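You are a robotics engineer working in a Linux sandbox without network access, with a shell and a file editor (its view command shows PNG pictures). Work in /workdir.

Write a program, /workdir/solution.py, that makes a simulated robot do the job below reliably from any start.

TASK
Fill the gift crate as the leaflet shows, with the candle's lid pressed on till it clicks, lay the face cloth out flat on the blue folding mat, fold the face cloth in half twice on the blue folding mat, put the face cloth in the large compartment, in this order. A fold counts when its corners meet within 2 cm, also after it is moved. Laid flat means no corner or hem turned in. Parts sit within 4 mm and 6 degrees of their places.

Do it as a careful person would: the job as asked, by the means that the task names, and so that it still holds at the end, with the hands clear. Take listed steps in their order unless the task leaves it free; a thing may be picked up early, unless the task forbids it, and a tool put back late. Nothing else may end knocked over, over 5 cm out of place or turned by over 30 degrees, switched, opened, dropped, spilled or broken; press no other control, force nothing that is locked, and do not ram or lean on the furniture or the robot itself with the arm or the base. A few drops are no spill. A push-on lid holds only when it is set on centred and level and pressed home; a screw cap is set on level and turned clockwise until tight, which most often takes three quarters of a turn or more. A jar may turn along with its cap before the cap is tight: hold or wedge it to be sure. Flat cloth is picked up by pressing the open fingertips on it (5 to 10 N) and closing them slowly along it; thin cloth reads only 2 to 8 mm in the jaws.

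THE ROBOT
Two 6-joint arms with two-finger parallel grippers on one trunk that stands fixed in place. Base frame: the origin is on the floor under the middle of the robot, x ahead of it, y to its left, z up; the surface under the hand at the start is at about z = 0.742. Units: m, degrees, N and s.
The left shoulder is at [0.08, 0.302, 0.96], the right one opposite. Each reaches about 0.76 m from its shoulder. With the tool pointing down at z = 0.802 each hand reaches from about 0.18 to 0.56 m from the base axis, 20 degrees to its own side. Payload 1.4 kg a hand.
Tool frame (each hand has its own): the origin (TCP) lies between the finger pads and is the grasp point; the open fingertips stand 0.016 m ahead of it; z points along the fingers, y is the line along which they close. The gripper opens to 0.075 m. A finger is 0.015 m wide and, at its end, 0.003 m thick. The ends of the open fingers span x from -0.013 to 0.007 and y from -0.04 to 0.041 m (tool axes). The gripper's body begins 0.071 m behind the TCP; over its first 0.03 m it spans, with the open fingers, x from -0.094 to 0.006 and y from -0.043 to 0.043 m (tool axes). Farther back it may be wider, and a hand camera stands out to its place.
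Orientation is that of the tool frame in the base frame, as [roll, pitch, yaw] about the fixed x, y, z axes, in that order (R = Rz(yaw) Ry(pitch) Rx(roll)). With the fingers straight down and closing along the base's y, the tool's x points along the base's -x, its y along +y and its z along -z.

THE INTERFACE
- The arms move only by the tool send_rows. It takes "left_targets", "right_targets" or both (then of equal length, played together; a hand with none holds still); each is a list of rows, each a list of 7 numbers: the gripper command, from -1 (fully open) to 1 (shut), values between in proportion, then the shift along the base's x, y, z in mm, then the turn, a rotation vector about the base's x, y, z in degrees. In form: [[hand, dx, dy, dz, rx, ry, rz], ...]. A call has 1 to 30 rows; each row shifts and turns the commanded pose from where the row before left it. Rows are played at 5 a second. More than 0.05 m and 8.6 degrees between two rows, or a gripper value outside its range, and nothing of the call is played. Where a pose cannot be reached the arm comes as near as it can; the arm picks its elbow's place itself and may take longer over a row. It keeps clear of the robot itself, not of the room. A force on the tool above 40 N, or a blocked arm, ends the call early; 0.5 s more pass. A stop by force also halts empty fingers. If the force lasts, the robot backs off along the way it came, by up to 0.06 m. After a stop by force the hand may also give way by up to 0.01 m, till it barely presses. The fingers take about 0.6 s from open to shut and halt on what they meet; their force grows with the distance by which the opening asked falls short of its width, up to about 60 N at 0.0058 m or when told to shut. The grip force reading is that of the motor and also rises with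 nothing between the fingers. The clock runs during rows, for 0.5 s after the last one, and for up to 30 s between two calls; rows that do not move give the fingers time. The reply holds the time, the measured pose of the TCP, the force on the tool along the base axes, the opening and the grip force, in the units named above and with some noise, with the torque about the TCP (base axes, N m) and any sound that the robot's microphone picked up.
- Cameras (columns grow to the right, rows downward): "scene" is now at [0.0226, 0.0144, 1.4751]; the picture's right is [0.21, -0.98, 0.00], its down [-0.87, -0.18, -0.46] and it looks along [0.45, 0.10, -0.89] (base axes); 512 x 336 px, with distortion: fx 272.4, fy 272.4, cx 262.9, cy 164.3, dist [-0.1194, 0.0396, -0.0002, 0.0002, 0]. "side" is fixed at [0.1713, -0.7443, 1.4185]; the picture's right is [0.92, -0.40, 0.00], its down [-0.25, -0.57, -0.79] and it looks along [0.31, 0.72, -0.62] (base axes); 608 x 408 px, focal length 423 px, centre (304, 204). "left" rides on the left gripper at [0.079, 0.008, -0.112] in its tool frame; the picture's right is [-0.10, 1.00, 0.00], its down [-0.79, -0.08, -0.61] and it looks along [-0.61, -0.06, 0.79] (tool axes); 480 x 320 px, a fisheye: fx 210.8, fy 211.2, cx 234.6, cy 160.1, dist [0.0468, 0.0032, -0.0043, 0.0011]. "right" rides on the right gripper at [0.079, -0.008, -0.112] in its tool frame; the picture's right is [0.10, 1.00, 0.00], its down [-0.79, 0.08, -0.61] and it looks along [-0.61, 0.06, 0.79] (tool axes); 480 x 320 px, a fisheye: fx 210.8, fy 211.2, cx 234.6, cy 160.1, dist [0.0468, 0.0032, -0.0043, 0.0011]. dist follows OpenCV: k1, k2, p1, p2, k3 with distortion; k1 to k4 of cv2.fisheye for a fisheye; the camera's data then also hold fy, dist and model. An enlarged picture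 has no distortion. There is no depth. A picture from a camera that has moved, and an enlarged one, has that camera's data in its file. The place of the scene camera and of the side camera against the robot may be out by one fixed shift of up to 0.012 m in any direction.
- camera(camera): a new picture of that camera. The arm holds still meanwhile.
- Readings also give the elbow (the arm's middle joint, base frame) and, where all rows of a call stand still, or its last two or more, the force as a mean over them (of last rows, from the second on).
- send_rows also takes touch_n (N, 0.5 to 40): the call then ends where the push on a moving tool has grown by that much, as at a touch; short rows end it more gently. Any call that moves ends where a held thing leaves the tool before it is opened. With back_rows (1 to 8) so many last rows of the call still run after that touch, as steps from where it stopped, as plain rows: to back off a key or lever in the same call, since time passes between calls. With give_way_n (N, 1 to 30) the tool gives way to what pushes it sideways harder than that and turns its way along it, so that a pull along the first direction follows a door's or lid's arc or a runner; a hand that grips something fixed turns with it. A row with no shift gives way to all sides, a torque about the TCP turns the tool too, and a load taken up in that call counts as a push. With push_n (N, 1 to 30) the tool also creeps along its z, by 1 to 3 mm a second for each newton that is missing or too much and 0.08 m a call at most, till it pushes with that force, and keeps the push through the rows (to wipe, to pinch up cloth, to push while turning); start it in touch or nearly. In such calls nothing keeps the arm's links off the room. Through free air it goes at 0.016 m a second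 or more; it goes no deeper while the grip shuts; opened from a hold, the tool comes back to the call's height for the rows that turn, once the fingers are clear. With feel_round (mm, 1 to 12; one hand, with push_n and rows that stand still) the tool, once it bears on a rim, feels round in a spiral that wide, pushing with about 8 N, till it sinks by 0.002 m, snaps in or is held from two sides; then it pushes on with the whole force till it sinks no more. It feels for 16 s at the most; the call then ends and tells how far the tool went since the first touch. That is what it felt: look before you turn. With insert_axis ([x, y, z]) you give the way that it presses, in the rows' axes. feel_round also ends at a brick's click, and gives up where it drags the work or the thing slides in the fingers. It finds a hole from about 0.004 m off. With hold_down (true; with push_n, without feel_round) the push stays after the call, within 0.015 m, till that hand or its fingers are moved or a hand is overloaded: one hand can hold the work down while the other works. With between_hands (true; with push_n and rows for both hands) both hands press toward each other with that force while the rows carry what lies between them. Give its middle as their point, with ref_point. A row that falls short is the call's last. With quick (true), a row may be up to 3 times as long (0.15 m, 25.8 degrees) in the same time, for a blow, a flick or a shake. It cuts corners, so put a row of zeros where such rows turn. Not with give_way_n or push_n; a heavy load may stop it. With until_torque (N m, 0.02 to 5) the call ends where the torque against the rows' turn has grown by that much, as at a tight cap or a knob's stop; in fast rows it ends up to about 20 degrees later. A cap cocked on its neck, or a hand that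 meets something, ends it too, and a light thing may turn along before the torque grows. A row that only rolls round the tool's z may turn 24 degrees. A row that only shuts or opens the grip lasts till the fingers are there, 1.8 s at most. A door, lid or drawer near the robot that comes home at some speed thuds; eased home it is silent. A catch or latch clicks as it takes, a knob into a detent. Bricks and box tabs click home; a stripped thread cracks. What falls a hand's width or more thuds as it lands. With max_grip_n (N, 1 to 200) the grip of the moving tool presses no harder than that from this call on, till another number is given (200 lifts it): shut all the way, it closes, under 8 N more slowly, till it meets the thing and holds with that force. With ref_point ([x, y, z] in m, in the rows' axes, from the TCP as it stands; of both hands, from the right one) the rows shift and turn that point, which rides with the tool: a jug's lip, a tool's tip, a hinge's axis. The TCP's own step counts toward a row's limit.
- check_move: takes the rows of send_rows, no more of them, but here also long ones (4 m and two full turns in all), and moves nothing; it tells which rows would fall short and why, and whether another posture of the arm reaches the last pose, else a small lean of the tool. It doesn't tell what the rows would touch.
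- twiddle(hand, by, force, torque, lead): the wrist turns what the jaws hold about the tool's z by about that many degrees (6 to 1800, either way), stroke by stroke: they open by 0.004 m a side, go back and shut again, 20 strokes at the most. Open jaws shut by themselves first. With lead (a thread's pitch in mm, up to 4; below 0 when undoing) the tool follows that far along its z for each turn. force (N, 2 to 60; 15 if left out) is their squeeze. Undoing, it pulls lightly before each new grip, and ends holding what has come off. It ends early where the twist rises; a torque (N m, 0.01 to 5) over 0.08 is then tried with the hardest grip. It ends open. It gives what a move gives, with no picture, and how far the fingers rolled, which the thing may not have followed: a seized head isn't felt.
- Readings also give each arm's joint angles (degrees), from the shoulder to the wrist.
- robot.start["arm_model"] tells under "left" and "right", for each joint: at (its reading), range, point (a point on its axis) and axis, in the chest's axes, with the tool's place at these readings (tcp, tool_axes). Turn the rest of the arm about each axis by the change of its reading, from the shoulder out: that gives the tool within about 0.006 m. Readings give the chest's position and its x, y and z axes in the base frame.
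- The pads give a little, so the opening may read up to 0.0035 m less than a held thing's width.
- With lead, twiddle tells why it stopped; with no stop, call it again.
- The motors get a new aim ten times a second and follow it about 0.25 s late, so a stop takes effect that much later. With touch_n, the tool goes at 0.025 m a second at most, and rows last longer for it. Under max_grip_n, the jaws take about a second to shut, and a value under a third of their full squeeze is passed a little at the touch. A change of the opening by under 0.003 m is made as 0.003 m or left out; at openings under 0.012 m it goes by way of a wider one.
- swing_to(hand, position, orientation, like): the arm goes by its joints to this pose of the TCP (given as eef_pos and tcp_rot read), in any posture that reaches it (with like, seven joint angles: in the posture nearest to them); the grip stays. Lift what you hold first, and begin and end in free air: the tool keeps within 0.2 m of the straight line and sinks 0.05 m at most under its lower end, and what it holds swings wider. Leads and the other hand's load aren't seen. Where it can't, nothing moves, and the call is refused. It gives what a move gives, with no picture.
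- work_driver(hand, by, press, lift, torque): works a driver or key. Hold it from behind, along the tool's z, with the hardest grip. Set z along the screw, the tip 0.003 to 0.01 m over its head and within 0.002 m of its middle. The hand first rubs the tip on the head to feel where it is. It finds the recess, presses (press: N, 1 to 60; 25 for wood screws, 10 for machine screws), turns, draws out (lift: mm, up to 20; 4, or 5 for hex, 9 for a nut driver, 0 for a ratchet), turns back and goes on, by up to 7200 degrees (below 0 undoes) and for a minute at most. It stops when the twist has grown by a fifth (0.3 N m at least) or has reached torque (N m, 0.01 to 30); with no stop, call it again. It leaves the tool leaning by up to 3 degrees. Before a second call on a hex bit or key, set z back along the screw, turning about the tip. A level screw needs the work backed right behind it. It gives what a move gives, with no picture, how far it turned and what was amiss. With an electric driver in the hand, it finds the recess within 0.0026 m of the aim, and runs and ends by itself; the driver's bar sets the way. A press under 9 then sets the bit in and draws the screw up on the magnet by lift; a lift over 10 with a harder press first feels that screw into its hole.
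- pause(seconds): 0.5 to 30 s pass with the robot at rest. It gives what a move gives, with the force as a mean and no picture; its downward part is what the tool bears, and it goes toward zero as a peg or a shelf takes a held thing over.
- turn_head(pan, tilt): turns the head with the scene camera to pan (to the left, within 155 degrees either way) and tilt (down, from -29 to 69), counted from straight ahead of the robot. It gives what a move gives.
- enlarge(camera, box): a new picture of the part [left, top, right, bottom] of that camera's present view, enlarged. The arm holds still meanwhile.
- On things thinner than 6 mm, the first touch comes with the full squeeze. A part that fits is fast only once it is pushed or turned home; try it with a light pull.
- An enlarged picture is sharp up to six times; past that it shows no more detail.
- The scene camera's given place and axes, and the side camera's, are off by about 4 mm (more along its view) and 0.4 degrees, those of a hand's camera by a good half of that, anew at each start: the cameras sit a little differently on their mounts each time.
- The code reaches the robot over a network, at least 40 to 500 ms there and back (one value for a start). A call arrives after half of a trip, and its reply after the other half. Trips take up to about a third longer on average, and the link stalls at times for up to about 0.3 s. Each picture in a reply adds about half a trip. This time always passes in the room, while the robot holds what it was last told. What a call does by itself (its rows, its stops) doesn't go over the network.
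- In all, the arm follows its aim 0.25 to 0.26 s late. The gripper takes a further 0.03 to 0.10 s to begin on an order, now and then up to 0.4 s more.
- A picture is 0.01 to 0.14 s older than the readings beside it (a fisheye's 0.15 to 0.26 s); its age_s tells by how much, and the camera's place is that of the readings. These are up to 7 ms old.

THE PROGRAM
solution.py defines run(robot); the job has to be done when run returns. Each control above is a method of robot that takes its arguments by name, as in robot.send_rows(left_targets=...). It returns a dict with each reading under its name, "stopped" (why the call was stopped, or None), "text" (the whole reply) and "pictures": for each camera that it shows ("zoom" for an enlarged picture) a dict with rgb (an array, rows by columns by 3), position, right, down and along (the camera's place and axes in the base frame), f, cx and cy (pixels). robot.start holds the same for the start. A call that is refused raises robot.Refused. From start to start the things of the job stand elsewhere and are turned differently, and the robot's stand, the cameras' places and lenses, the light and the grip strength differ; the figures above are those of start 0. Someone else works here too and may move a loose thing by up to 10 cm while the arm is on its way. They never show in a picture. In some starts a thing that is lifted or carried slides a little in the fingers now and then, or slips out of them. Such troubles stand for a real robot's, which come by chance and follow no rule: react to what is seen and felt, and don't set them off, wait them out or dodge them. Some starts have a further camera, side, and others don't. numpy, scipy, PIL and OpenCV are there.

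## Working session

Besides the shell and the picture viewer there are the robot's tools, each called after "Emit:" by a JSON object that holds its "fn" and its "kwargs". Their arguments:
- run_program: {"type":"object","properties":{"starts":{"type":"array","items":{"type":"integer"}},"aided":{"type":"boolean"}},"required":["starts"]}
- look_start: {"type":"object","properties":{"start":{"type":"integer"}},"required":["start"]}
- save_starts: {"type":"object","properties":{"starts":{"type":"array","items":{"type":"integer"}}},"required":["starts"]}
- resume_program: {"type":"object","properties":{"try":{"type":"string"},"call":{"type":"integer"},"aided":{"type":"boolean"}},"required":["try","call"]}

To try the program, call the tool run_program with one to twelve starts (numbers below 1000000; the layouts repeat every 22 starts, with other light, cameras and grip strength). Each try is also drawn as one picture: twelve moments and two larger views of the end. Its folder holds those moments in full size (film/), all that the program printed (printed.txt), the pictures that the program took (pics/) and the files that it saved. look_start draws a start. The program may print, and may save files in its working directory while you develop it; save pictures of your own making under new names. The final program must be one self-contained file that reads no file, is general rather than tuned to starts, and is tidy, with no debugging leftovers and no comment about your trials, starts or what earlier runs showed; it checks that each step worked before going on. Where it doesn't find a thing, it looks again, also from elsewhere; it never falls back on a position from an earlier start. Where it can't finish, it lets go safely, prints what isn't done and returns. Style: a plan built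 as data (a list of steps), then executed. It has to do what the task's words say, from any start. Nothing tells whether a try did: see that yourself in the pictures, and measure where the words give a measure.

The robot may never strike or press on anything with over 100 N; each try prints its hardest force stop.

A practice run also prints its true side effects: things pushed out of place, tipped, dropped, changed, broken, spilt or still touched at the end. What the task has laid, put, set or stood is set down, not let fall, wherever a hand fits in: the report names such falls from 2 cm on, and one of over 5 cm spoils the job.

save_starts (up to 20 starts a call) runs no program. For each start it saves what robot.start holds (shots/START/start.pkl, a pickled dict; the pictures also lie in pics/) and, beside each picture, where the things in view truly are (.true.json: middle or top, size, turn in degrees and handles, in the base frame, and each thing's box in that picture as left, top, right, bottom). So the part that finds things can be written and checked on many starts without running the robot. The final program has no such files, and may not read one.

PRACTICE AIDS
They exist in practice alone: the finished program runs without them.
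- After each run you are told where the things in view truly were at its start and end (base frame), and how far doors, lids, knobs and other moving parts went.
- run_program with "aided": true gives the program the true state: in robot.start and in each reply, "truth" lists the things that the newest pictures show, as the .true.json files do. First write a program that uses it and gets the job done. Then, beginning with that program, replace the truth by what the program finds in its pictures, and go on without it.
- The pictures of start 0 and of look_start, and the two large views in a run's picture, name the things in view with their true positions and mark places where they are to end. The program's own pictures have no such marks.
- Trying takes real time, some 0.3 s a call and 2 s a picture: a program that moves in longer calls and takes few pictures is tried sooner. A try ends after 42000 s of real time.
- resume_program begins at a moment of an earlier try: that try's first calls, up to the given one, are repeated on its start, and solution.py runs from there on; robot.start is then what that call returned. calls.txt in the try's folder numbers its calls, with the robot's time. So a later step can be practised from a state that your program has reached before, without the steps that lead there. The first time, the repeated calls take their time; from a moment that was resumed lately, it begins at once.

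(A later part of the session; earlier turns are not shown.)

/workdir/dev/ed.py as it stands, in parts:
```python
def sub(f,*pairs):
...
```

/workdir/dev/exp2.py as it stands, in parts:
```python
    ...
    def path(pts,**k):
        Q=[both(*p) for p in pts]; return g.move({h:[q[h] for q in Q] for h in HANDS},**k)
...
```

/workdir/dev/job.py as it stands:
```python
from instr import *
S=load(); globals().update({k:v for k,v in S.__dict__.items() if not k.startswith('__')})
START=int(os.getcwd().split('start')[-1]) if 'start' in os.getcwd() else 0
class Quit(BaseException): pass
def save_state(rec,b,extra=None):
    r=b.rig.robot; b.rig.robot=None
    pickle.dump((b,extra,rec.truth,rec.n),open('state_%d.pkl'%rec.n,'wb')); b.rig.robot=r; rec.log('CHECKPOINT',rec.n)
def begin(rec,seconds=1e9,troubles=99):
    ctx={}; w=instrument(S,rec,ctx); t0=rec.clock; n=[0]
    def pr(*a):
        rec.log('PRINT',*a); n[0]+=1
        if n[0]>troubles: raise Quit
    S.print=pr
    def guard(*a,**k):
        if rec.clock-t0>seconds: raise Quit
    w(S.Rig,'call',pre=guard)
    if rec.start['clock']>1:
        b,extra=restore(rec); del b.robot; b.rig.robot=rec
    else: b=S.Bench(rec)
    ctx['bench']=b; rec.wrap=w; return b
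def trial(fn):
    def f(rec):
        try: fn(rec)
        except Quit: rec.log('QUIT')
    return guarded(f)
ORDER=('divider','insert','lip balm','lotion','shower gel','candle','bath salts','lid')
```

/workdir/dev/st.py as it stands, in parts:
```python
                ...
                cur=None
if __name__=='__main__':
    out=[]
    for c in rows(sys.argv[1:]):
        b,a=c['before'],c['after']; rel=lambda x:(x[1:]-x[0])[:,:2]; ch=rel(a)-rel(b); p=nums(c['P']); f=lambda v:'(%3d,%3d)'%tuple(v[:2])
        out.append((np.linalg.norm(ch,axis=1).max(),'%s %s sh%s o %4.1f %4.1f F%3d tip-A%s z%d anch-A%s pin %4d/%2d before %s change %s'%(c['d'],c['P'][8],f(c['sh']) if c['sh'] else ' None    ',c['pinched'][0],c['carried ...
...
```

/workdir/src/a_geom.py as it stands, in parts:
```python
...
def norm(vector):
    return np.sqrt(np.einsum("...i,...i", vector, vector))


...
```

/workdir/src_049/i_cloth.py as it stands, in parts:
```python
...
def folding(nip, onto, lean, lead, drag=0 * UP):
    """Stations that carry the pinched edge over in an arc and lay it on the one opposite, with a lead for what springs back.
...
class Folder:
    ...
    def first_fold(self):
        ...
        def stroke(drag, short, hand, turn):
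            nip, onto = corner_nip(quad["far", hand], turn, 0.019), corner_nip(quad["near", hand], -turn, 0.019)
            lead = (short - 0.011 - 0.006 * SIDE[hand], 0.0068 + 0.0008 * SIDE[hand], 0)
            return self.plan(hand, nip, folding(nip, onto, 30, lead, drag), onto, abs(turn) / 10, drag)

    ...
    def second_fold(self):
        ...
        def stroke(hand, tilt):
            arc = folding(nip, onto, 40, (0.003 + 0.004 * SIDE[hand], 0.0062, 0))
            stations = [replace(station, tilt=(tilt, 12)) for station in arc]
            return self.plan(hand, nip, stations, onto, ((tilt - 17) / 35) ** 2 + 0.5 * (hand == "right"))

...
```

View /workdir/view/a.png

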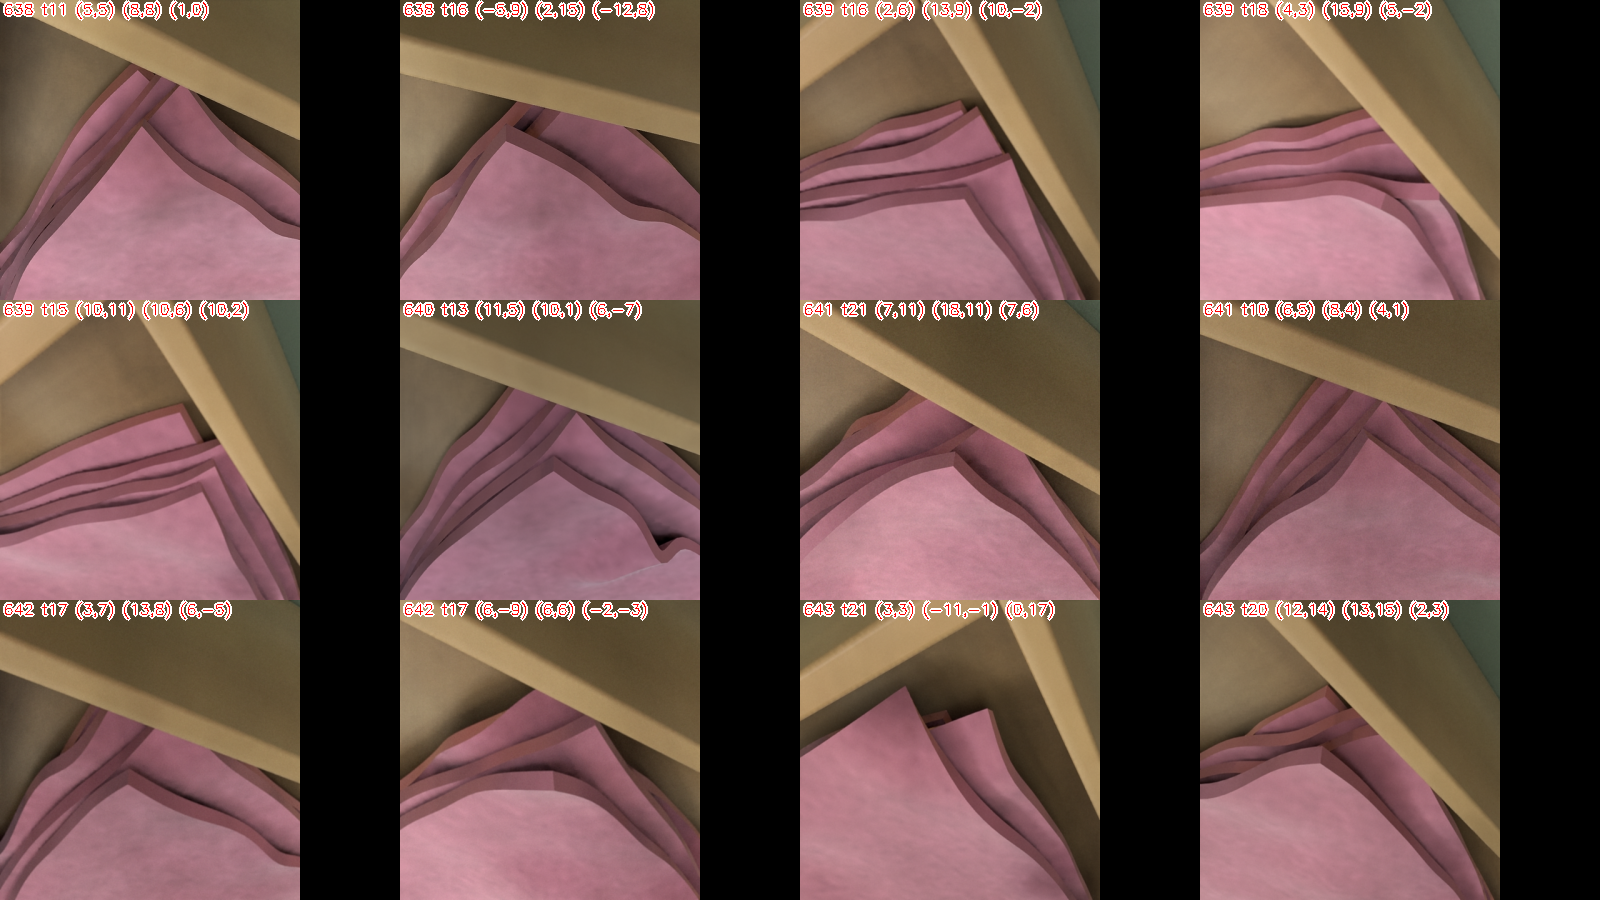

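```bash
cd /workdir
ls runs/049_start1034 | head; cat dev/f2p.py; cat dev/var.py; grep -n "STROKE\|stroke" dev/clothlog.py | head; sed -n 1,60p runs/051_start638/log.txt | cut -c1-220
```

```text
calls.txt
film
film.png
pics
printed.txt
solution.py
"""f2p.py RUN STEP starts...: hand pictures at each stage of a stroke, and the look after"""
from looks import *
from f2 import folds
ims=[]; R={r['d'][4:]:r for r in folds([sys.argv[1]],sys.argv[2])}
for s in sys.argv[3:]:
    r=R[s]; C=run_calls(r['d']); ns=[r['n']['pinched'],r['n']['carried']]+[r['n']['carried']+2]*(sys.argv[2]=='FO2')+[r['n']['released'],r['n']['look']]
    for n in ns: ims.append((s+':%d'%n,np.ascontiguousarray(list(unpack(C[n][2])['pictures'].values())[0]['rgb'])))
tile(ims,len(ns),320,250)
"""corner offsets from the bottom corner after each step: D C B"""
import re,glob,sys,numpy as np
def nums(s): return [float(x) for x in re.findall(r'-?\d+\.?\d*',s)]
for d in sorted(glob.glob('/workdir/runs/%s_start*'%sys.argv[1])):
    tag='';order=None;out=[]
    for l in open(d+'/log.txt'):
        l=re.sub(r'^\[\d+ \d+s\] *','',l).strip()
        if l.startswith(('SPREAD','FOLD','STOW','VARIANT')): tag=l[0]+''.join(l.split()[1:2]) if l!='STOW' else 'ST'
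        if l.startswith('PRINT'): out.append('!'+l[6:60].replace('face cloth','').replace('Could not','')[:32])
        if l.startswith('fold_error'): out.append('e%.0f'%nums(l)[0])
        if l.startswith('CLOTH look'):
            c=np.reshape(nums(l.split('top')[0]),(4,3)); op=nums(l)[-1]
            if op>.9: order=[np.argmax(c[:,:2]@u) for u in((-1,1),(1,1),(1,-1),(-1,-1))]
            if tag=='S' or order is None: out.append('%s%.2f'%(tag,op)); continue
            c=c[order].astype(int); f=lambda v:'(%d,%d)'%tuple(v[:2])
            out.append('| '+tag+' '+(f(c[1]-c[0])+f(c[2]-c[3]) if op>.42 else ''.join(f(x-c[0]) for x in c[1:])+'z%d/%d'%(c[0,2],c[3,2])))
    print(d[-3:],' '.join(out))
[23 31s]    spot crate q 0.86 err [ 0.2  0.2 -0.8] yaw -0.0 lean 0.0/0
[23 31s]    spot divider q 0.75 err [ 0.3  0.1 -0.4] yaw 0.3 lean 0.0/0
[23 31s]    spot insert q 0.84 err [ 0.4  0.4 -0.6] yaw 0.0 lean 0.0/0
[23 31s]    spot shower gel q 0.79 err [ 1.1  0.4 -0.3] lean 0.0/0
[23 31s]    spot lotion q 0.76 err [ 0.4  0.5 -0.1] lean 0.0/0
[23 31s]    spot lotion q 0.77 err [ 0.4  0.6 -0.1] lean 0.0/0
[23 31s]    spot lip balm q 0.76 err [ 0.5  0.4 -0.3] lean 0.0/0
[23 31s]    spot lip balm q 0.74 err [ 0.6  0.6 -0.2] lean 0.0/0
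[23 31s]    spot bath salts q 0.71 err [ 0.6  0.6 -0.3] lean 0.0/0
[23 31s]    spot bath salts q 0.73 err [ 0.6  0.7 -0.3] lean 0.0/0
[23 31s]    spot candle q 0.84 err [ 0.4 -0.1 -0.3] lean 0.0/0
[23 31s]    spot candle q 0.85 err [ 0.4 -0.1 -0.4] lean 0.0/0
[23 31s]    spot lid q 0.95 err [0.4 0.1 0.3] lean 0.0/0
[23 31s] SPREAD
[23 31s] CHECKPOINT 23
[23 31s]  FIND crate
[24 31s]    track crate q 0.92 moved [ 0.2 -0.2 -0.2] 0.0° err [ 0.4  0.1 -1. ] yaw 0.0 lean 0.0/0
[26 31s]  CLOTH look [[-71, 431, 4], [-161, 386, 1], [-167, 234, 1], [-5, 397, 3]] top 56 open 0.34
[26 31s]   quad [[-123, 483], [-166, 235], [-69, 261], [-6, 399]] area 0.34 corners [(-5, 398, 0.0), (-103, 485, 2.6), (-177, 344, 1.7), (-166, 235, 0.1)]
[26 31s]   by_tip len 259
[26 31s]   by_two_corners len 259
[26 31s] PERFORM l 2.5 [-146, 265] -80/-6/-20 > [-62, 51, 7] -44/0/2
[27 43s]    travel l [0.223 0.31  0.827] m 28.2 lag [ 0.03  0.25 -0.13 -0.32  0.45  0.54] o 0.038
[28 43s]   shift [-1, 1]
[34 55s]   pinched l o 5.3 F [ 0. -0.  2.] tip [-149, 260, 5]
[35 58s]   carried l o 5.3 F [-2.  2.  0.] tip [-65, 52, 9]
[37 62s]   released l o 46.0 F [-0. -0. -1.] tip [-62, 51, 60]
[38 63s]  FIND crate
[40 66s]    track crate q 0.92 moved [ 0. -0. -0.] 0.0° err [ 0.4  0.  -1.1] yaw 0.0 lean 0.0/0
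[42 66s]  CLOTH look [[-118, 386, 1], [-172, 272, 2], [-70, 26, 3], [23, 277, 3]] top 37 open 0.58
[42 66s]   quad [[-118, 385], [-70, 29], [-53, 41], [-23, 332]] area 0.58 corners [(22, 278, 0.4), (-117, 386, 0.1), (-171, 271, 2.4), (-68, 28, 0.2)]
[42 66s]   by_tip len 361
[42 66s]   by_two_corners len 361
[42 66s] PERFORM l 0.9 [-9, 260] 39/-5/47 > [115, 115, 11] 55/0/25 | r 0.5 [-66, 64] -90/-5/2 > [115, -123, 11] -44/0/25
[43 76s]    travel l [0.367 0.343 0.826] m 40.2 lag [ 0.02  0.45 -0.2  -0.29 -0.67 -0.35] o 0.0429
[43 76s]    travel r [0.298 0.105 0.829] m 26.9 lag [ 0.07  0.23  0.07 -0.6   0.19  0.52] o 0.0433
[44 76s]   shift [2, 2]
[45 76s]   shift [1, 3]
[49 84s]   pinched l o 6.8 F [ 2.  2. -0.] tip [0, 264, 3] | r o 2.7 F [-2. -5.  7.] tip [-67, 58, 6]
[51 93s]   carried l o 3.8 F [-3.  0.  0.] tip [114, 111, 12] | r o 2.7 F [-4. -1.  0.] tip [115, -120, 16]
[53 98s]   released l o 46.4 F [ 1. -0. -1.] tip [130, 128, 62] | r o 46.0 F [ 0.  1. -2.] tip [129, -135, 65]
[54 99s]  FIND crate
[56 103s]    track crate q 0.92 moved [-0. -0. -0.] 0.0° err [ 0.4  0.  -1.1] yaw 0.0 lean 0.0/0
[58 103s]  CLOTH look [[-142, 136, 3], [-130, -140, 4], [142, -133, 10], [131, 132, 10]] top 10 open 1.0
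[58 103s]   quad [[-140, 136], [-128, -139], [146, -132], [134, 133]] area 1.00 corners [(134, 133, 0.1), (-140, 136, 0.0), (-128, -139, 0.2), (146, -132, 0.0)]
[58 103s] FOLD 1
[58 103s] CHECKPOINT 58
[58 103s] PERFORM l 2.1 [121, 119] 49/-8/25 > [-58, 130, 15] -33/20/2 | r 1.3 [132, -119] -39/-8/17 > [-35, -119, 15] 37/29/10
[59 120s]    travel l [0.491 0.198 0.828] m 35.9 lag [ 0.09  0.31  0.15 -0.29 -0.21  0.27] o 0.0281
[59 120s]    travel r [ 0.506 -0.066  0.829] m 19.9 lag [ 0.    0.34 -0.04 -0.28 -0.57  0.39] o 0.0281
[60 120s]   shift [0, 0]
[61 120s]   shift [1, 3]
[63 126s]   pinched l o 2.7 F [4. 0. 1.] tip [125, 122, 4] | r o 3.4 F [-2. -1.  2.] tip [137, -119, 4]
[64 131s]   carried l o 2.7 F [ 1. -1.  1.] tip [-11, 127, 47] | r o 3.0 F [ 2.  1. -1.] tip [11, -119, 44]
[66 133s]   shift [-4, 8]
[67 133s]   shift [3, 9]
[68 136s]   lined l o 2.7 F [-1. -1.  2.] tip [-64, 137, 16] | r o 3.0 F [ 1. -0.  2.] tip [-33, -111, 16]
[70 140s]   released l o 46.4 F [ 0. -0. -2.] tip [-76, 152, 72] | r o 46.4 F [ 1. -1. -1.] tip [-46, -123, 74]
[71 142s]  FIND crate
[73 146s]    track crate q 0.91 moved [-0. -0. -0.] 0.0° err [ 0.4  0.  -1.1] yaw 0.0 lean 0.0/0
```

```bash
cd /workdir && cat > dev/reg.py <<'E'
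"""reg.py RUNS: each fold 2 and stow with hand, attitude and offsets"""
import re,glob,sys,numpy as np
def nums(s): return [float(x) for x in re.findall(r'-?\d+\.?\d*',s)]
def rows(runs):
  out=[]
  for r in runs:
   for d in sorted(glob.glob('/workdir/runs/%s_start*'%r)):
    tag='';order=None;prev=None;perf=None;n=0;e=None
    try: L=open(d+'/log.txt').readlines()
    except: continue
    for l in L:
        l=re.sub(r'^\[\d+ \d+s\] *','',l).strip()
        if l.startswith(('SPREAD','FOLD','STOW','VARIANT')): tag=l[0]+''.join(l.split()[1:2]) if l!='STOW' else 'ST'
        if l.startswith('PERFORM'): perf=l; info={}
        for k in('pinched','carried','lined','released'):
            if l.startswith(k): info[k]=l
        if l.startswith('shift') and perf: info.setdefault('shift',[]).append(nums(l))
        if l.startswith('fold_error') and out and out[-1].get('e') is None: out[-1]['e']=nums(l)[0]
        if l.startswith('CLOTH look'):
            c=np.reshape(nums(l.split('top')[0]),(4,3)); op=nums(l)[-1]
            if op>.9: order=[np.argmax(c[:,:2]@u) for u in((-1,1),(1,1),(1,-1),(-1,-1))]
            if order is not None:
                c=c[order]
                if tag in('F1','F2','ST') and perf and prev is not None and 'released' in info: out.append(dict(d=d[-12:].replace('_start','_').lstrip('/s'),tag=tag,perf=perf,info=info,a=prev,b=c,e=None))
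                prev=c
            perf=None
  return out
if __name__=='__main__':
  R=rows(sys.argv[2:]); T=[]
  for r in R:
    if r['tag']!=sys.argv[1]: continue
    p=nums(r['perf']); h=r['perf'].split()[1]; a,b=r['a'],r['b']; f=lambda v:'(%3d,%3d)'%tuple(v[:2])
    if sys.argv[1]=='F2': o=[b[1]-b[0],b[2]-b[0],b[3]-b[0],a[2]-a[3]]
    else: o=[(b[i]-b[0])-(a[i]-a[0]) for i in(1,2,3)]+[a[3]-a[0]]
    if np.abs(o).max()>45: continue
    T.append((h,p[5],'%s %s c%.1f x%4d turn %4d tilt %2d>%2d '%(r['d'],h,p[0],p[1],p[3],p[5],p[-1])+' '.join(map(f,o))+' z%d/%d '%(a[3,2],b[3,2])+'o%.1f '%nums(r['info']['pinched'])[0]+'F%d '%nums(r['info']['pinched'])[3]+str(r['info'].get('shift')).replace('.0','')))
  for t in sorted(T): print(t[2])
E
python3 dev/reg.py F2 043 044 045 051
```

```text
043_530 l c0.5 x -83 turn  -98 tilt 17>17 (  1, -1) ( -2, -3) (  0,-10) ( -8,  8) z3/25 o3.4 F2 [[-3, -2], [-1, -4]]
043_531 l c0.5 x -73 turn  -98 tilt 17>17 (-13, -2) ( -6,  1) ( -2,-10) ( -5,  6) z5/21 o5.8 F5 [[-1, -2], [-1, -9]]
043_532 l c0.5 x -70 turn  -95 tilt 17>17 (  0,  0) (  0,  6) (  0, -8) ( -1,  4) z4/22 o3.8 F3 [[0, -1], [0, -6]]
043_536 l c0.5 x -72 turn  -98 tilt 17>17 (  2,  2) (  6,  7) (  6,  1) ( -6,  8) z3/27 o4.1 F6 [[0, -4], [0, -13]]
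043_539 l c0.4 x  -6 turn  -94 tilt 17>17 (  5,  3) (  2,  7) (  3, -4) ( -3,  9) z3/22 o4.1 F3 [[0, -4], [0, -6]]
044_552 l c0.5 x -85 turn  -99 tilt 17>17 (  0, -3) (  2,  0) (  4, -9) ( -6,  6) z3/23 o6.4 F3 [[-4, -3], [0, -7]]
044_553 l c0.4 x -74 turn  -97 tilt 17>17 (  6,  4) (  1,  0) (  8, -5) ( -8,  9) z3/23 o5.5 F2 [[0, -1], [-1, -9]]
044_556 l c0.5 x -82 turn -100 tilt 17>17 (  0, -1) (  2,  5) (  5, -8) ( -6,  6) z3/23 o3.9 F2 [[0, -2], [-2, -8]]
045_572 l c0.4 x -18 turn  -97 tilt 17>17 (  1, -4) (  6,  0) (  2,-14) (  6,  5) z3/32 o3.8 F2 [[-1, -3], [0, -7]]
045_572 l c0.6 x -10 turn -100 tilt 17>17 (  2,  5) (  0,  6) (  1, -4) (  0, 10) z6/21 o3.5 F8 [[-1, -4], [-1, -10]]
045_574 l c0.5 x -89 turn  -98 tilt 17>17 ( -6, -4) ( -4, 11) (  4, -1) (-15, 11) z3/29 o3.9 F2 [[-3, -2], [-1, -4]]
045_574 l c0.6 x -79 turn  -90 tilt 17>17 (  0, -2) ( -1, -3) (  7,-10) ( -9,  9) z3/21 o5.5 F5 [[-2, -3], [0, -9]]
045_576 l c0.5 x -69 turn  -93 tilt 17>17 (  1, -3) (  5, -1) (  2, -9) (  0,  9) z3/23 o5.0 F1 [[-1, -1], [0, -6]]
045_576 l c0.6 x -68 turn  -97 tilt 17>17 ( -4, -3) (  5,  2) (  0,-13) (  5,  2) z6/22 o6.1 F4 [[-1, -2], [-1, -8]]
045_580 l c0.4 x -80 turn -100 tilt 17>17 (  0,  3) (  4,  7) (  3,  1) (  0, 10) z4/23 o4.0 F2 [[-2, -4], [0, -5]]
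045_583 l c0.4 x -16 turn  -93 tilt 17>17 (  6,  2) (  9,  5) (  6, -3) (  2,  8) z4/21 o5.4 F4 [[-1, -4], [-1, -4]]
045_583 l c0.4 x -23 turn  -99 tilt 17>17 (-14,  0) ( -3,  5) ( -1, -6) ( -4,  8) z3/23 o3.8 F4 [[-1, -4], [0, -5]]
045_589 l c0.4 x -73 turn  -99 tilt 17>17 ( -2, -3) (  5,  5) (  2,-10) (  2,  3) z3/31 o6.8 F3 [[-3, -4], [-1, -5]]
045_589 l c0.4 x -82 turn  -98 tilt 17>17 (  4,  3) (  8,  9) (  7, -5) (  1, 10) z3/31 o3.6 F4 [[-3, -4], [0, -7]]
045_589 l c0.4 x -83 turn  -96 tilt 17>17 ( -6, -1) ( -2,  1) ( -3,-12) (  1,  8) z3/23 o5.4 F6 [[-3, -4], [-1, -5]]
045_592 l c0.4 x -67 turn  -98 tilt 17>17 (  1,  1) (  0, -2) (  2, -9) ( -4,  9) z5/27 o5.4 F4 [[0, -2], [-2, -8]]
045_592 l c0.4 x -69 turn  -98 tilt 17>17 ( -2, -3) ( 10,  6) (  6,-10) (  1,  7) z4/22 o3.8 F4 [[-1, -2], [-1, -8]]
045_592 l c0.4 x -70 turn  -97 tilt 17>17 ( -3, -4) (  6, -1) (  4,-12) (  0,  4) z3/23 o5.7 F6 [[0, -2], [-1, -5]]
051_638 l c0.4 x  -6 turn  -98 tilt 17>17 (  1, -3) (  7,  6) (  8, -7) (  1,  7) z3/28 o4.2 F3 [[0, -2], [0, -8]]
051_640 l c0.6 x -75 turn  -97 tilt 17>17 (  5,  0) (  7, -1) (  4,-10) (  2, 11) z4/23 o5.7 F5 [[-1, -3], [0, -6]]
051_641 l c0.4 x -77 turn  -95 tilt 17>17 (  2,  2) (  5,  3) (  5, -3) (  0, 12) z6/24 o3.9 F3 [[-1, -1], [-1, -4]]
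051_641 l c0.4 x -81 turn  -95 tilt 17>17 ( -2,  0) (  6,  6) (  7, -5) ( -5, 10) z3/23 o4.5 F3 [[-2, -1], [0, -6]]
051_642 l c0.4 x -77 turn  -99 tilt 17>17 ( -4, -1) (  0,  6) (  5, -9) (-13,  7) z3/26 o3.8 F6 [[-1, -2], [-2, -11]]
051_642 l c0.5 x -79 turn  -99 tilt 17>17 (-10,  0) ( -3,  3) (  3,-10) ( -7, 10) z3/30 o4.8 F3 [[0, -2], [0, -9]]
051_646 l c0.4 x -76 turn  -98 tilt 17>17 ( -3,  0) (  3,  2) (  5, -7) ( -9,  6) z3/22 o4.5 F5 [[-1, -2], [0, -7]]
051_646 l c0.5 x -92 turn  -97 tilt 17>17 (  8,  4) (  9,  7) ( 13, -3) ( -4, 14) z3/32 o4.2 F4 [[-1, -2], [-1, -6]]
051_649 l c0.4 x -25 turn  -96 tilt 17>17 ( -5,  0) ( 10,  5) (  3, -7) (  5,  5) z10/21 o4.9 F1 [[0, -3], [1, -2]]
051_655 l c0.3 x -90 turn  -97 tilt 17>17 ( -6, -3) (  1,  3) (  2,-10) (  0,  7) z7/20 o4.0 F4 [[-1, -3], [-1, -2]]
051_655 l c0.4 x -72 turn  -95 tilt 17>17 (  0,  5) ( -2,  8) (  2, -1) ( -4, 12) z6/22 o4.0 F3 [[-2, -3], [-1, -7]]
051_656 l c0.5 x -73 turn -100 tilt 17>17 ( -1, -1) (  7,  5) ( 10, -7) (  0,  9) z3/29 o4.8 F3 [[0, -2], [-1, -8]]
051_656 l c0.7 x -72 turn  -88 tilt 17>17 (  2, -1) (  3,  3) (  6, -6) ( -4,  6) z3/21 o3.9 F2 [[1, -2], [0, -4]]
043_534 l c0.9 x-118 turn -103 tilt 25>17 (-19, -5) (-13, 13) (  0,-14) (-22, -2) z3/23 o6.2 F5 [[-2, -3], [-3, -7]]
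044_550 l c0.7 x   6 turn  -98 tilt 25>17 ( -3,  2) ( -3, -1) (  9, -4) (-16, 10) z3/25 o5.0 F2 [[1, -3], [0, -6]]
044_559 l c0.6 x -92 turn  -97 tilt 25>17 ( -9,  4) ( -3,  7) (  4,  1) (-14, 11) z4/23 o3.9 F5 [[0, -4], [-1, -9]]
051_638 l c0.6 x  11 turn  -91 tilt 25>17 (  3, -1) (  5,  8) (  6, -3) ( -3,  5) z4/22 o5.7 F1 [[0, -2], [-1, -4]]
051_640 l c0.5 x-103 turn -106 tilt 25>17 (-12, -7) (  3, 17) (  8, -7) ( -9,  0) z3/25 o4.2 F4 [[-2, -3], [-4, -8]]
043_537 l c0.8 x -76 turn  -96 tilt 32>25 (  1,  4) (  0,  8) (  1,  5) ( -6, 10) z3/26 o4.1 F3 [[-1, -4], [-2, -11]]
043_535 l c0.9 x -87 turn  -99 tilt 40>25 ( -2,  4) ( -6,  9) (-11,  2) ( -4, 10) z3/24 o3.5 F2 [[2, -5], [-1, -13]]
043_535 l c1.0 x-100 turn -100 tilt 40>25 ( -6, -4) ( -2,  3) (  5,-11) ( -9, 12) z3/26 o5.3 F1 [[3, -4], [0, -17]]
043_538 l c1.0 x -84 turn -102 tilt 40>25 (-12, -2) (-14, -1) (  0,-13) (-16,  4) z3/22 o5.0 F4 [[1, -4], [-2, -8]]
043_540 l c0.9 x -71 turn -104 tilt 40>25 (-10,  0) (-10,  2) ( -2,-11) (-12,  8) z3/23 o5.5 F3 [[1, -5], [-2, -6]]
044_557 l c0.9 x -94 turn  -99 tilt 40>25 ( -8,  4) ( -7,  4) ( -2, -1) ( -9,  9) z4/22 o6.2 F4 [[1, -5], [-2, -7]]
044_560 l c0.8 x -91 turn -104 tilt 40>25 ( -6, -1) ( -6,  4) (  2,-10) (-11,  6) z3/23 o5.3 F3 [[1, -5], [-1, -7]]
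044_564 l c1.2 x -69 turn  -95 tilt 40>25 ( -1,  1) ( -4, 13) ( -7,  4) ( -5,  6) z3/24 o5.1 F5 [[2, -5], [0, -12]]
044_571 l c1.0 x -79 turn  -98 tilt 40>25 (  2, -1) (  3,  6) (  0, -5) (  1,  6) z4/21 o4.8 F5 [[1, -5], [-1, -6]]
045_591 l c0.8 x -78 turn -103 tilt 40>25 ( -6,  2) (  2,  2) ( -6, -7) (  3, 12) z10/23 o4.4 F4 [[2, -4], [-3, -9]]
045_591 l c0.8 x -81 turn -101 tilt 40>25 (  0,  2) ( -6,  0) ( -5, -8) ( -5, 10) z5/24 o4.9 F4 [[1, -4], [-1, -13]]
045_591 l c0.9 x -83 turn -103 tilt 40>25 ( -2,  0) ( -4,  3) (  1, -8) ( -9,  7) z3/23 o4.4 F4 [[0, -3], [-1, -8]]
043_533 l c1.3 x -20 turn  -99 tilt 47>25 ( -1, -4) (-13,  4) (-15,-14) ( -6,  2) z3/19 o3.9 F2 [[11, -6], [1, -16]]
045_577 l c1.4 x -17 turn  -97 tilt 47>25 (  1,  1) (-12,  7) ( -6, -4) ( -5,  7) z4/20 o6.1 F5 [[9, -6], [0, -5]]
045_577 l c1.7 x -30 turn -102 tilt 47>32 ( -6, -2) ( -5,  7) ( -8, -9) ( -3,  7) z3/29 o5.9 F6 [[7, -6], [0, -9]]
051_643 l c1.5 x -16 turn  -95 tilt 47>25 (  3,  2) (  3, 19) (-11,  5) ( -2,  7) z3/23 o3.8 F4 [[1, -6], [-1, -8]]
045_577 r c1.9 x  -7 turn  -98 tilt 17>25 ( -9, -1) ( -7,  2) (  2, -7) ( -4, 10) z3/24 o5.3 F3 [[0, 0], [-2, 6]]
051_640 r c3.4 x -44 turn  -87 tilt 17>47 (  5,  0) ( 13,  9) ( 13,  1) ( -1, 13) z8/21 o5.0 F7 [[0, 1], [-2, 6]]
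051_651 r c1.9 x -82 turn  -97 tilt 17>25 ( -6, -2) ( -1,  1) ( -2,-11) (  4,  9) z3/30 o4.7 F3 [[0, 0], [-4, 3]]
051_654 r c1.7 x -92 turn  -93 tilt 17>25 ( -1,  2) ( -2,  4) (  0, -4) ( -2,  9) z8/20 o3.6 F3 [[1, 2], [0, 1]]
043_529 r c1.7 x -83 turn  -97 tilt 25>25 ( -3,  2) ( -1,  0) (  3, -7) ( -8, 10) z4/27 o3.6 F2 [[0, 1], [-2, 3]]
044_551 r c1.5 x -99 turn  -97 tilt 25>25 (-12, -3) (-13, -1) (  5, -5) (-17,  9) z3/23 o5.1 F2 [[2, 2], [-1, 6]]
051_643 r c1.7 x -16 turn  -98 tilt 25>25 ( -3,  0) ( -1,  3) (  0, -8) (  2,  8) z3/26 o4.9 F2 [[1, 2], [0, 6]]
051_643 r c1.9 x -17 turn -101 tilt 25>25 ( -9,  0) ( -9,  3) (  6, -8) (-10, 12) z5/22 o3.8 F5 [[2, 2], [0, 4]]
044_563 r c1.9 x-106 turn  -96 tilt 32>32 (  3,  3) ( -6,  3) (  7, -4) (-11, 14) z3/23 o5.3 F4 [[0, 1], [-4, 3]]
044_566 r c1.7 x -82 turn -102 tilt 32>32 (  0,  1) ( -4, -3) (  9, -8) (-14,  8) z3/25 o4.3 F3 [[2, 1], [1, 4]]
051_639 r c1.6 x -66 turn  -97 tilt 32>32 (  4,  1) (  5,  1) ( 11,  0) ( -3,  9) z9/24 o5.0 F3 [[1, 1], [0, 6]]
051_639 r c1.7 x -86 turn  -98 tilt 32>32 ( -1,  0) (  0,  5) (  6, -5) ( -6,  7) z4/23 o3.6 F2 [[1, 2], [-2, 5]]
051_639 r c1.9 x -68 turn  -97 tilt 32>32 ( -1, -3) ( 10,  5) (  9, -8) (  3, 10) z3/28 o5.2 F4 [[0, 1], [0, 7]]
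051_651 r c1.9 x-100 turn  -93 tilt 32>40 ( -7, -2) ( -5, -1) ( -4,-13) ( -3,  5) z3/24 o5.9 F4 [[0, 1], [-4, 3]]
051_654 r c1.7 x -81 turn  -98 tilt 32>32 (  0,  0) (  5,  2) ( 11, -6) ( -3,  7) z3/22 o4.2 F3 [[1, 2], [0, 7]]
```

```bash
cd /workdir && python3 dev/reg.py ST 043 044 045 051
```

```text
043_533 r c0.6 x -49 turn  146 tilt  9>17 (  5,  5) (  8,  1) (  1,  0) (-15,-14) z19/20 o8.4 F8 [[-1, 8]]
044_564 r c0.5 x-108 turn  148 tilt  9>17 (  4,  2) (  4, -1) (  5, -6) ( -7,  4) z24/24 o9.5 F4 [[-2, 8]]
051_643 r c0.6 x -48 turn  147 tilt  9>17 (  0,  1) ( -3, -2) (  0, -6) (-11,  5) z23/14 o8.4 F4 [[-2, 9]]
045_577 r c0.6 x -59 turn  148 tilt 10>17 ( -4,  6) ( -1,  5) (-11,  2) ( -6, -4) z20/22 o8.6 F3 [[-3, 10]]
043_540 r c0.5 x -94 turn  145 tilt 17>17 ( 10,  5) ( 12,  3) (  1,  2) ( -2,-11) z23/29 o8.9 F7 [[1, 8]]
044_551 r c0.5 x-134 turn  141 tilt 17>17 (  9,  8) ( 15,  9) (  4,  3) (  5, -5) z23/30 o10.1 F4 [[-2, 12]]
045_577 r c0.6 x -32 turn  139 tilt 17>17 (  8, 10) ( 13,  8) (  6,  6) (  2, -7) z24/29 o10.6 F6 [[-2, 10]]
045_577 r c0.6 x -33 turn  136 tilt 17>17 (  8,  7) (  5,  4) (  2,  1) ( -8, -9) z29/30 o9.8 F2 [[-1, 10]]
051_643 r c0.6 x -40 turn  145 tilt 17>17 (  1,  5) ( -6,  4) (-17,  2) (  6, -8) z22/26 o9.1 F5 [[-1, 11]]
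051_643 r c0.6 x -40 turn  145 tilt 17>17 ( 15, 14) ( 14, 12) (  2, 11) (  0, -8) z26/31 o8.0 F5 [[0, 10]]
051_646 r c0.7 x-111 turn  145 tilt 17>17 ( -2,  3) ( -1,  2) (-17,  2) ( 13, -3) z32/37 o8.1 F7 [[1, 6]]
043_529 r c0.5 x-115 turn  138 tilt 25>17 (  7, 12) (  6, 10) (  0,  7) (  3, -7) z27/29 o8.0 F3 [[-1, 12]]
043_535 r c0.5 x-107 turn  138 tilt 25>17 (  1,  3) (  4, -2) (  2, -2) (-11,  2) z24/22 o8.5 F5 [[0, 7]]
043_535 r c0.5 x-108 turn  137 tilt 25>17 (  8, 15) (  4, 12) ( -5, 10) (  5,-11) z26/31 o8.0 F2 [[0, 9]]
043_537 r c0.4 x-105 turn  141 tilt 25>17 (  4,  7) (  2,  0) (  1,  1) (  1,  5) z26/25 o9.5 F4 [[-1, 10]]
043_538 r c0.5 x-108 turn  139 tilt 25>17 (  1, 11) (  0, 11) ( -7, 10) (  0,-13) z22/35 o8.8 F5 [[0, 12]]
044_550 r c0.5 x -30 turn  148 tilt 25>10 ( -5, 11) ( -9, 10) (-12,  8) (  9, -4) z25/27 o8.8 F3 [[3, 15]]
044_557 r c0.5 x-117 turn  139 tilt 25>17 (  2,  5) ( -4,  4) (-11,  6) ( -2, -1) z22/24 o9.2 F4 [[-1, 11]]
044_559 r c0.4 x-135 turn  150 tilt 25>17 (  4, 13) (  5,  7) ( -2,  5) (  4,  1) z23/25 o8.5 F4 [[-2, 12]]
044_560 r c0.5 x-104 turn  135 tilt 25>17 (  9,  6) ( 11,  3) (  1,  4) (  2,-10) z23/28 o9.6 F2 [[0, 13]]
044_563 r c0.6 x-120 turn  135 tilt 25>25 (  1,  5) (  6,  2) ( -9,  0) (  7, -4) z23/29 o9.5 F4 [[-1, 11]]
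044_566 r c0.5 x-107 turn  138 tilt 25>17 (  6,  7) (  6,  5) ( -3,  3) (  9, -8) z25/28 o8.6 F3 [[0, 11]]
044_571 r c0.4 x -99 turn  138 tilt 25>17 (  5,  6) (  0,  3) ( -3,  4) (  0, -5) z21/22 o9.3 F3 [[-1, 13]]
045_572 r c0.5 x -20 turn  141 tilt 25>10 (  6,  5) (  2,  4) ( -2,  5) (  1, -4) z21/24 o9.0 F3 [[4, 14]]
045_572 r c0.7 x -32 turn  142 tilt 25>10 (  7,  4) (  2,  3) ( -7,  7) (  2,-14) z32/35 o8.0 F4 [[4, 19]]
045_591 r c0.5 x -81 turn  134 tilt 25>17 (  0,  7) ( -5,  8) ( -3,  6) ( -6, -7) z23/24 o8.7 F4 [[0, 6]]
045_591 r c0.5 x -96 turn  137 tilt 25>17 (  6,  5) (  2,  1) ( -1,  1) ( -5, -8) z24/24 o9.0 F3 [[-1, 5]]
051_639 r c0.5 x -73 turn  133 tilt 25>17 (  5,  6) (  6,  4) ( -4,  6) (  9, -8) z28/34 o8.3 F1 [[1, 14]]
051_639 r c0.5 x -93 turn  138 tilt 25>17 (  6, 10) (  5,  5) ( -1,  2) ( 11,  0) z24/26 o9.4 F5 [[-1, 11]]
051_639 r c0.5 x-110 turn  139 tilt 25>17 (  3,  6) ( 13,  4) (  4,  3) (  6, -5) z23/28 o9.4 F2 [[-1, 12]]
051_646 r c0.5 x-100 turn  145 tilt 25>17 (  7,  5) (  7,  2) (  1,  1) (  5, -7) z22/27 o9.5 F2 [[0, 9]]
051_651 r c0.6 x-119 turn  139 tilt 25>25 ( -5, 16) (  0, 13) (-11, 13) ( -2,-11) z30/32 o8.4 F6 [[-3, 10]]
051_651 r c0.7 x-116 turn  136 tilt 25>25 ( 10,  8) ( 14,  7) (  5,  6) ( -4,-13) z24/30 o8.1 F3 [[-3, 11]]
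051_654 r c0.5 x-110 turn  137 tilt 25>17 (  5, 11) (  5,  8) ( -3,  7) ( 11, -6) z22/27 o8.3 F2 [[0, 12]]
051_654 r c0.5 x-126 turn  139 tilt 25>17 (  5,  3) (  6,  1) ( -1, -3) (  0, -4) z20/26 o9.9 F4 [[0, 12]]
051_656 r c3.6 x-114 turn  165 tilt 25>17 (  8,  6) ( 11,  1) (  2,  1) (  6, -6) z21/25 o12.0 F5 [[-2, 17]]
043_530 r c0.5 x-109 turn  143 tilt 32>25 (  5,  6) (  1,  6) ( -2,  6) (  0,-10) z25/26 o9.5 F1 [[0, 13]]
043_531 r c0.5 x -96 turn  146 tilt 32>25 (  8,  7) (  6,  4) ( -2,  4) ( -2,-10) z21/26 o8.2 F3 [[0, 14]]
043_536 r c0.4 x -91 turn  143 tilt 32>17 (  7, 10) (  3,  5) (  2,  5) (  6,  1) z27/24 o10.9 F2 [[-1, 15]]
043_539 r c0.5 x -40 turn  148 tilt 32>17 (  7,  4) ( 10,  3) (  1,  4) (  3, -4) z22/26 o9.1 F3 [[0, 11]]
044_552 r c0.5 x-107 turn  141 tilt 32>25 (  6,  8) (  6,  5) (  0,  5) (  4, -9) z23/27 o8.7 F1 [[0, 13]]
044_553 r c0.6 x -96 turn  145 tilt 32>25 (  3,  2) ( -2,  6) (-10,  5) (  8, -5) z23/27 o9.0 F3 [[0, 15]]
045_574 r c0.4 x-128 turn  147 tilt 32>25 ( 11,  8) ( 14,  4) (  4,  2) (  7,-10) z21/26 o9.4 F2 [[-1, 12]]
045_580 r c0.4 x -91 turn  142 tilt 32>17 (  8,  1) (  7, -3) (  2,  0) (  3,  1) z23/23 o9.0 F2 [[1, 12]]
051_638 r c0.5 x -19 turn  144 tilt 32>10 ( -6, 12) ( -5,  9) (-20, 15) (  8, -7) z28/28 o8.4 F3 [[2, 18]]
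051_638 r c0.5 x -33 turn  149 tilt 32>10 (  2,  6) (  3,  0) ( -5,  3) (  6, -3) z22/23 o9.5 F2 [[0, 18]]
051_640 r c0.5 x-103 turn  143 tilt 32>25 (  6,  5) (  3,  2) (  2,  3) (  4,-10) z23/28 o8.9 F4 [[-1, 10]]
051_656 r c0.4 x -86 turn  142 tilt 32>17 (  9,  9) (  6,  7) ( -1, 11) ( 10, -7) z29/34 o8.4 F1 [[1, 18]]
044_556 r c0.5 x -97 turn  138 tilt 39>25 ( 12, 32) (  9, 31) (  1, 27) (  5, -8) z23/20 o8.7 F3 [[0, 19]]
045_574 r c0.5 x-100 turn  140 tilt 39>25 ( -2, 19) ( -3, 10) (-10, 11) (  4, -1) z29/28 o8.1 F1 [[3, 16]]
045_576 r c0.5 x -90 turn  144 tilt 39>25 ( -3, 10) (-10, 12) (-17, 15) (  0,-13) z22/22 o7.6 F2 [[0, 17]]
045_583 r c0.5 x -33 turn  143 tilt 39>17 ( 14,  7) ( 14,  6) (  7,  6) ( -1, -6) z23/31 o8.6 F2 [[3, 15]]
045_589 r c0.5 x -82 turn  139 tilt 39>25 (  3,  5) (  6,  0) (  2,  1) (  2,-10) z31/34 o8.4 F2 [[1, 12]]
045_589 r c0.5 x -90 turn  140 tilt 39>25 (  7,  7) (  3,  3) ( -4,  6) (  7, -5) z31/33 o8.4 F2 [[0, 12]]
045_589 r c0.5 x-100 turn  144 tilt 39>25 ( -3, 16) ( -5, 12) (-14, 13) ( -3,-12) z23/30 o8.0 F2 [[4, 14]]
045_592 r c0.5 x -88 turn  144 tilt 39>25 ( 12, 10) (  5, 11) ( -4, 18) (  4,-12) z23/27 o7.8 F0 [[1, 20]]
051_641 r c0.6 x -91 turn  143 tilt 39>25 (  5,  3) (  4,  1) (  0,  4) (  5, -3) z24/26 o9.0 F1 [[1, 16]]
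051_642 r c0.5 x -94 turn  143 tilt 39>25 (  7,  9) ( 14,  3) (  1,  4) (  5, -9) z26/29 o9.4 F2 [[-1, 12]]
051_642 r c0.5 x -94 turn  144 tilt 39>25 (  4, 10) (  3, 14) (-11, 17) (  3,-10) z30/36 o9.0 F1 [[-2, 12]]
051_655 r c0.5 x -96 turn  144 tilt 39>25 ( 10,  7) ( 14,  5) (  9,  2) (  2, -1) z22/27 o9.8 F0 [[-1, 12]]
043_532 r c0.5 x-105 turn  146 tilt 40>25 (  7,  6) (  6,  3) ( -4,  6) (  0, -8) z22/28 o9.1 F2 [[-1, 13]]
045_592 r c0.5 x -88 turn  145 tilt 40>25 (  8,  3) (  7,  5) (  2,  5) (  2, -9) z27/31 o9.5 F2 [[0, 17]]
051_641 r c0.5 x -94 turn  143 tilt 40>25 (  9, 11) ( 12,  5) (  0, 11) (  7, -5) z23/30 o8.7 F1 [[3, 17]]
051_649 r c0.6 x -36 turn  142 tilt 40>17 (  8,  5) ( 11,  0) (  3,  6) (  3, -7) z21/26 o9.5 F2 [[2, 17]]
051_655 r c0.6 x -87 turn  140 tilt 47>25 (  3, 11) (  8,  9) ( -3, 15) (  2,-10) z20/28 o8.4 F1 [[1, 17]]
```

```bash
cd /workdir && cat > dev/opt.py <<'E'
from reg import *
from scipy.optimize import minimize
from scipy.special import ndtr
R=rows(['043','044','045','051']); F2=[];ST=[]
for r in R:
    p=nums(r['perf']); a,b=r['a'][:,:2],r['b'][:,:2]
    if r['tag']=='F2':
        o=np.array([a[1]-a[0],a[2]-a[3],b[1]-b[0],b[2]-b[0],b[3]-b[0]])
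        if np.abs(o).max()<30: F2.append((o,r['perf'].split()[1]=='l',p[5],r['d'][:3]))
    if r['tag']=='ST':
        o=np.array([(b[i]-b[0])-(a[i]-a[0]) for i in(1,2,3)])
        if np.abs(o).max()<25: ST.append((o,(a-a[0])[1:]))
O=np.array([f[0] for f in F2]); left=np.array([f[1] for f in F2]); tilt=np.array([f[2] for f in F2]); S=np.array([s[0] for s in ST]); Sa=np.array([s[1] for s in ST])
print(len(O),len(S),'F1 mean',O[:,:2].mean(0).round(1).tolist(),'sd',O[:,:2].std(0).round(1).tolist()); print('F2',O[:,2:].mean(0).round(1).tolist(),O[:,2:].std(0).round(1).tolist()); print('ST',S.mean(0).round(1).tolist(),S.std(0).round(1).tolist())
for k in('043','044','045','051'):
    m=np.array([f[3]==k for f in F2]); print(k,O[m].mean(0).round(1).tolist())
X=np.c_[np.ones(len(O)),O[:,0],O[:,1],left*(tilt-17),~left]
print('1 Dx Dy CBx CBy ltilt right')
for n,y in(('Bx',O[:,4,0]),('By',O[:,4,1]),('C-Bx',O[:,3,0]-O[:,4,0]),('C-By',O[:,3,1]-O[:,4,1])):
    w=np.linalg.lstsq(X,y,rcond=None)[0]; print(n,w.round(2),'res',(y-X@w).std().round(1))
X=np.c_[np.ones(len(S)),Sa.reshape(-1,6)]
for i,n in enumerate('Dx Dy Cx Cy Bx By'.split()):
    y=S.reshape(-1,6)[:,i]; w=np.linalg.lstsq(X,y,rcond=None)[0]; print('stow',n,w.round(2),(y-X@w).std().round(1))
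def spread(P):
    P=np.concatenate([0*P[...,:1,:],P],-2); return np.linalg.norm(P[...,:,None,:]-P[...,None,:,:],axis=-1).max((-1,-2))
def risk(v,show=False):
    lx,rx,y1,x2,y2,kt=v; o=O.copy()
    o[:,0]+=(lx,y1); o[:,1]+=(rx,y1); o[:,2]+=(lx,y1); d=np.c_[x2+kt/20*left*(tilt-17),y2+0*tilt]; o[:,4]+=d; o[:,3]+=d+(.7*rx,-.5*y1)
    e1=np.linalg.norm(o[:,:2],axis=2).max(1); e2=spread(o[:,2:]); e3=spread(o[:,None,2:]+S[None])
    p=[ndtr((e-20)/2) for e in(e1[:,None],e2[:,None],e3)]
    if show: print(np.round(v,1),[round(x.mean(),3) for x in p],'mean',e1.mean().round(1),e2.mean().round(1),e3.mean().round(1))
    return np.maximum(np.maximum(p[0],p[1]),p[2]).mean()
risk(np.zeros(6),1); r=minimize(risk,np.zeros(6),method='Powell'); risk(r.x,1); print(risk(np.zeros(6)),r.fun)
E
cd dev && python3 opt.py
```

```text
72 64 F1 mean [[-2.3, -0.6], [-4.6, 7.9]] sd [[5.5, 2.8], [5.8, 3.0]]
F2 [[-2.3, -0.2], [-0.0, 4.1], [2.5, -6.4]] [[5.3, 2.6], [6.1, 4.3], [5.5, 4.5]]
ST [[4.9, 7.4], [4.7, 5.0], [-2.6, 5.2]] [[4.5, 3.8], [6.0, 4.0], [6.3, 5.0]]
043 [[-4.8, -0.5], [-8.2, 6.8], [-4.4, -0.2], [-4.5, 4.3], [-0.9, -7.2]]
044 [[-2.7, 0.2], [-9.7, 8.3], [-2.3, 0.8], [-3.2, 3.1], [3.7, -4.5]]
045 [[-2.0, -1.0], [-1.8, 7.9], [-2.1, -0.5], [0.8, 3.4], [1.0, -7.6]]
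051 [[-1.2, -0.8], [-2.7, 8.3], [-1.5, -0.3], [3.0, 5.1], [4.8, -5.8]]
1 Dx Dy CBx CBy ltilt right
Bx [ 1.14  0.34 -0.26 -0.35  0.29 -0.35  0.34] res 3.5
By [-8.8   0.18  0.63 -0.06  0.3   0.08  0.34] res 3.5
C-Bx [ 3.06  0.04  0.15  0.81 -0.22  0.12 -3.02] res 2.6
C-By [14.94 -0.19 -0.38  0.11 -0.55  0.02 -1.61] res 3.0
stow Dx [ 5.   -0.2   0.16  0.15 -0.19 -0.02 -0.05] 4.3
stow Dy [ 6.67 -0.3  -0.51 -0.    0.02  0.21  0.06] 3.1
stow Cx [ 2.98 -0.14 -0.06 -0.11  0.08  0.18 -0.11] 5.9
stow Cy [ 3.26 -0.33 -0.09  0.   -0.14  0.19 -0.17] 3.1
stow Bx [ 4.06 -0.14 -0.24  0.22 -0.51 -0.43  0.64] 5.9
stow By [ 1.   -0.45 -0.02  0.32  0.02  0.2  -0.44] 3.6
[0. 0. 0. 0. 0. 0.] [np.float64(0.029), np.float64(0.056), np.float64(0.254)] mean 10.9 13.3 17.1
[-1.9 -1.  -1.7 -3.1 -2.3  4.3] [np.float64(0.032), np.float64(0.067), np.float64(0.212)] mean 10.6 13.8 16.5
0.2713299171207518 0.23442848220481435
```

```bash
cd /workdir && python3 - <<'E'
import sys; sys.path.insert(0,'dev')
from ed import sub
sub('src/i_cloth.py',"lead = (short - 0.011 - 0.006 * SIDE[hand], 0.0068 + 0.0008 * SIDE[hand], 0)","lead = (short - 0.012 - 0.006 * SIDE[hand], 0.0058 + 0.0008 * SIDE[hand], 0)",
"""            arc = folding(nip, onto, 40, (0.003 + 0.004 * SIDE[hand], 0.0062, 0))
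            stations = [replace(station, tilt=(tilt, 12)) for station in arc]
""","""            ahead = 0.0055 + 0.0004 * (tilt - 17) if hand == "left" else -0.002
            stations = [replace(station, tilt=(tilt, 12)) for station in folding(nip, onto, 40, (ahead, 0.0052, 0))]
""")
E
python3 dev/build.py solution.py && wc solution.py && python3 -c "import solution" && cd dev && (L="[13]" timeout 500 python3 mock.py 0 2>&1 | tail -5); timeout 300 python3 mockc.py 2>&1 | tail -8
```

```text
  2786  17527 143059 solution.py
13 [1 2]  SLIDE crate right [-107.6    0.3   30. ] [ 0.21 -0.05 -0.98] [-42.   0.   0.] to [ 0.488 -0.38   0.74 ] 0
13 [16 33]  SLIDE insert right [19.8  2.9 20. ] [ 0.8  -0.19 -0.57] [-97.1 -70.5   0. ] to [ 0.688 -0.534  0.74 ] -163
13 [123 273]  SLIDE lid right [ 7.8 14.9 13. ] [ 0.8   0.28 -0.54] [ -0. -60.   0.] to [ 0.719 -0.137  0.74 ] -7
13 clock 336 cpu 21.8
Traceback (most recent call last):
  File "/workdir/dev/mockc.py", line 43, in <module>
    for i in map(int,sys.argv[2:]) if sys.argv[2:] else range(22): dryc(i,float(sys.argv[1]))
                                                                                ~~~~~~~~^^^
IndexError: list index out of range
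```

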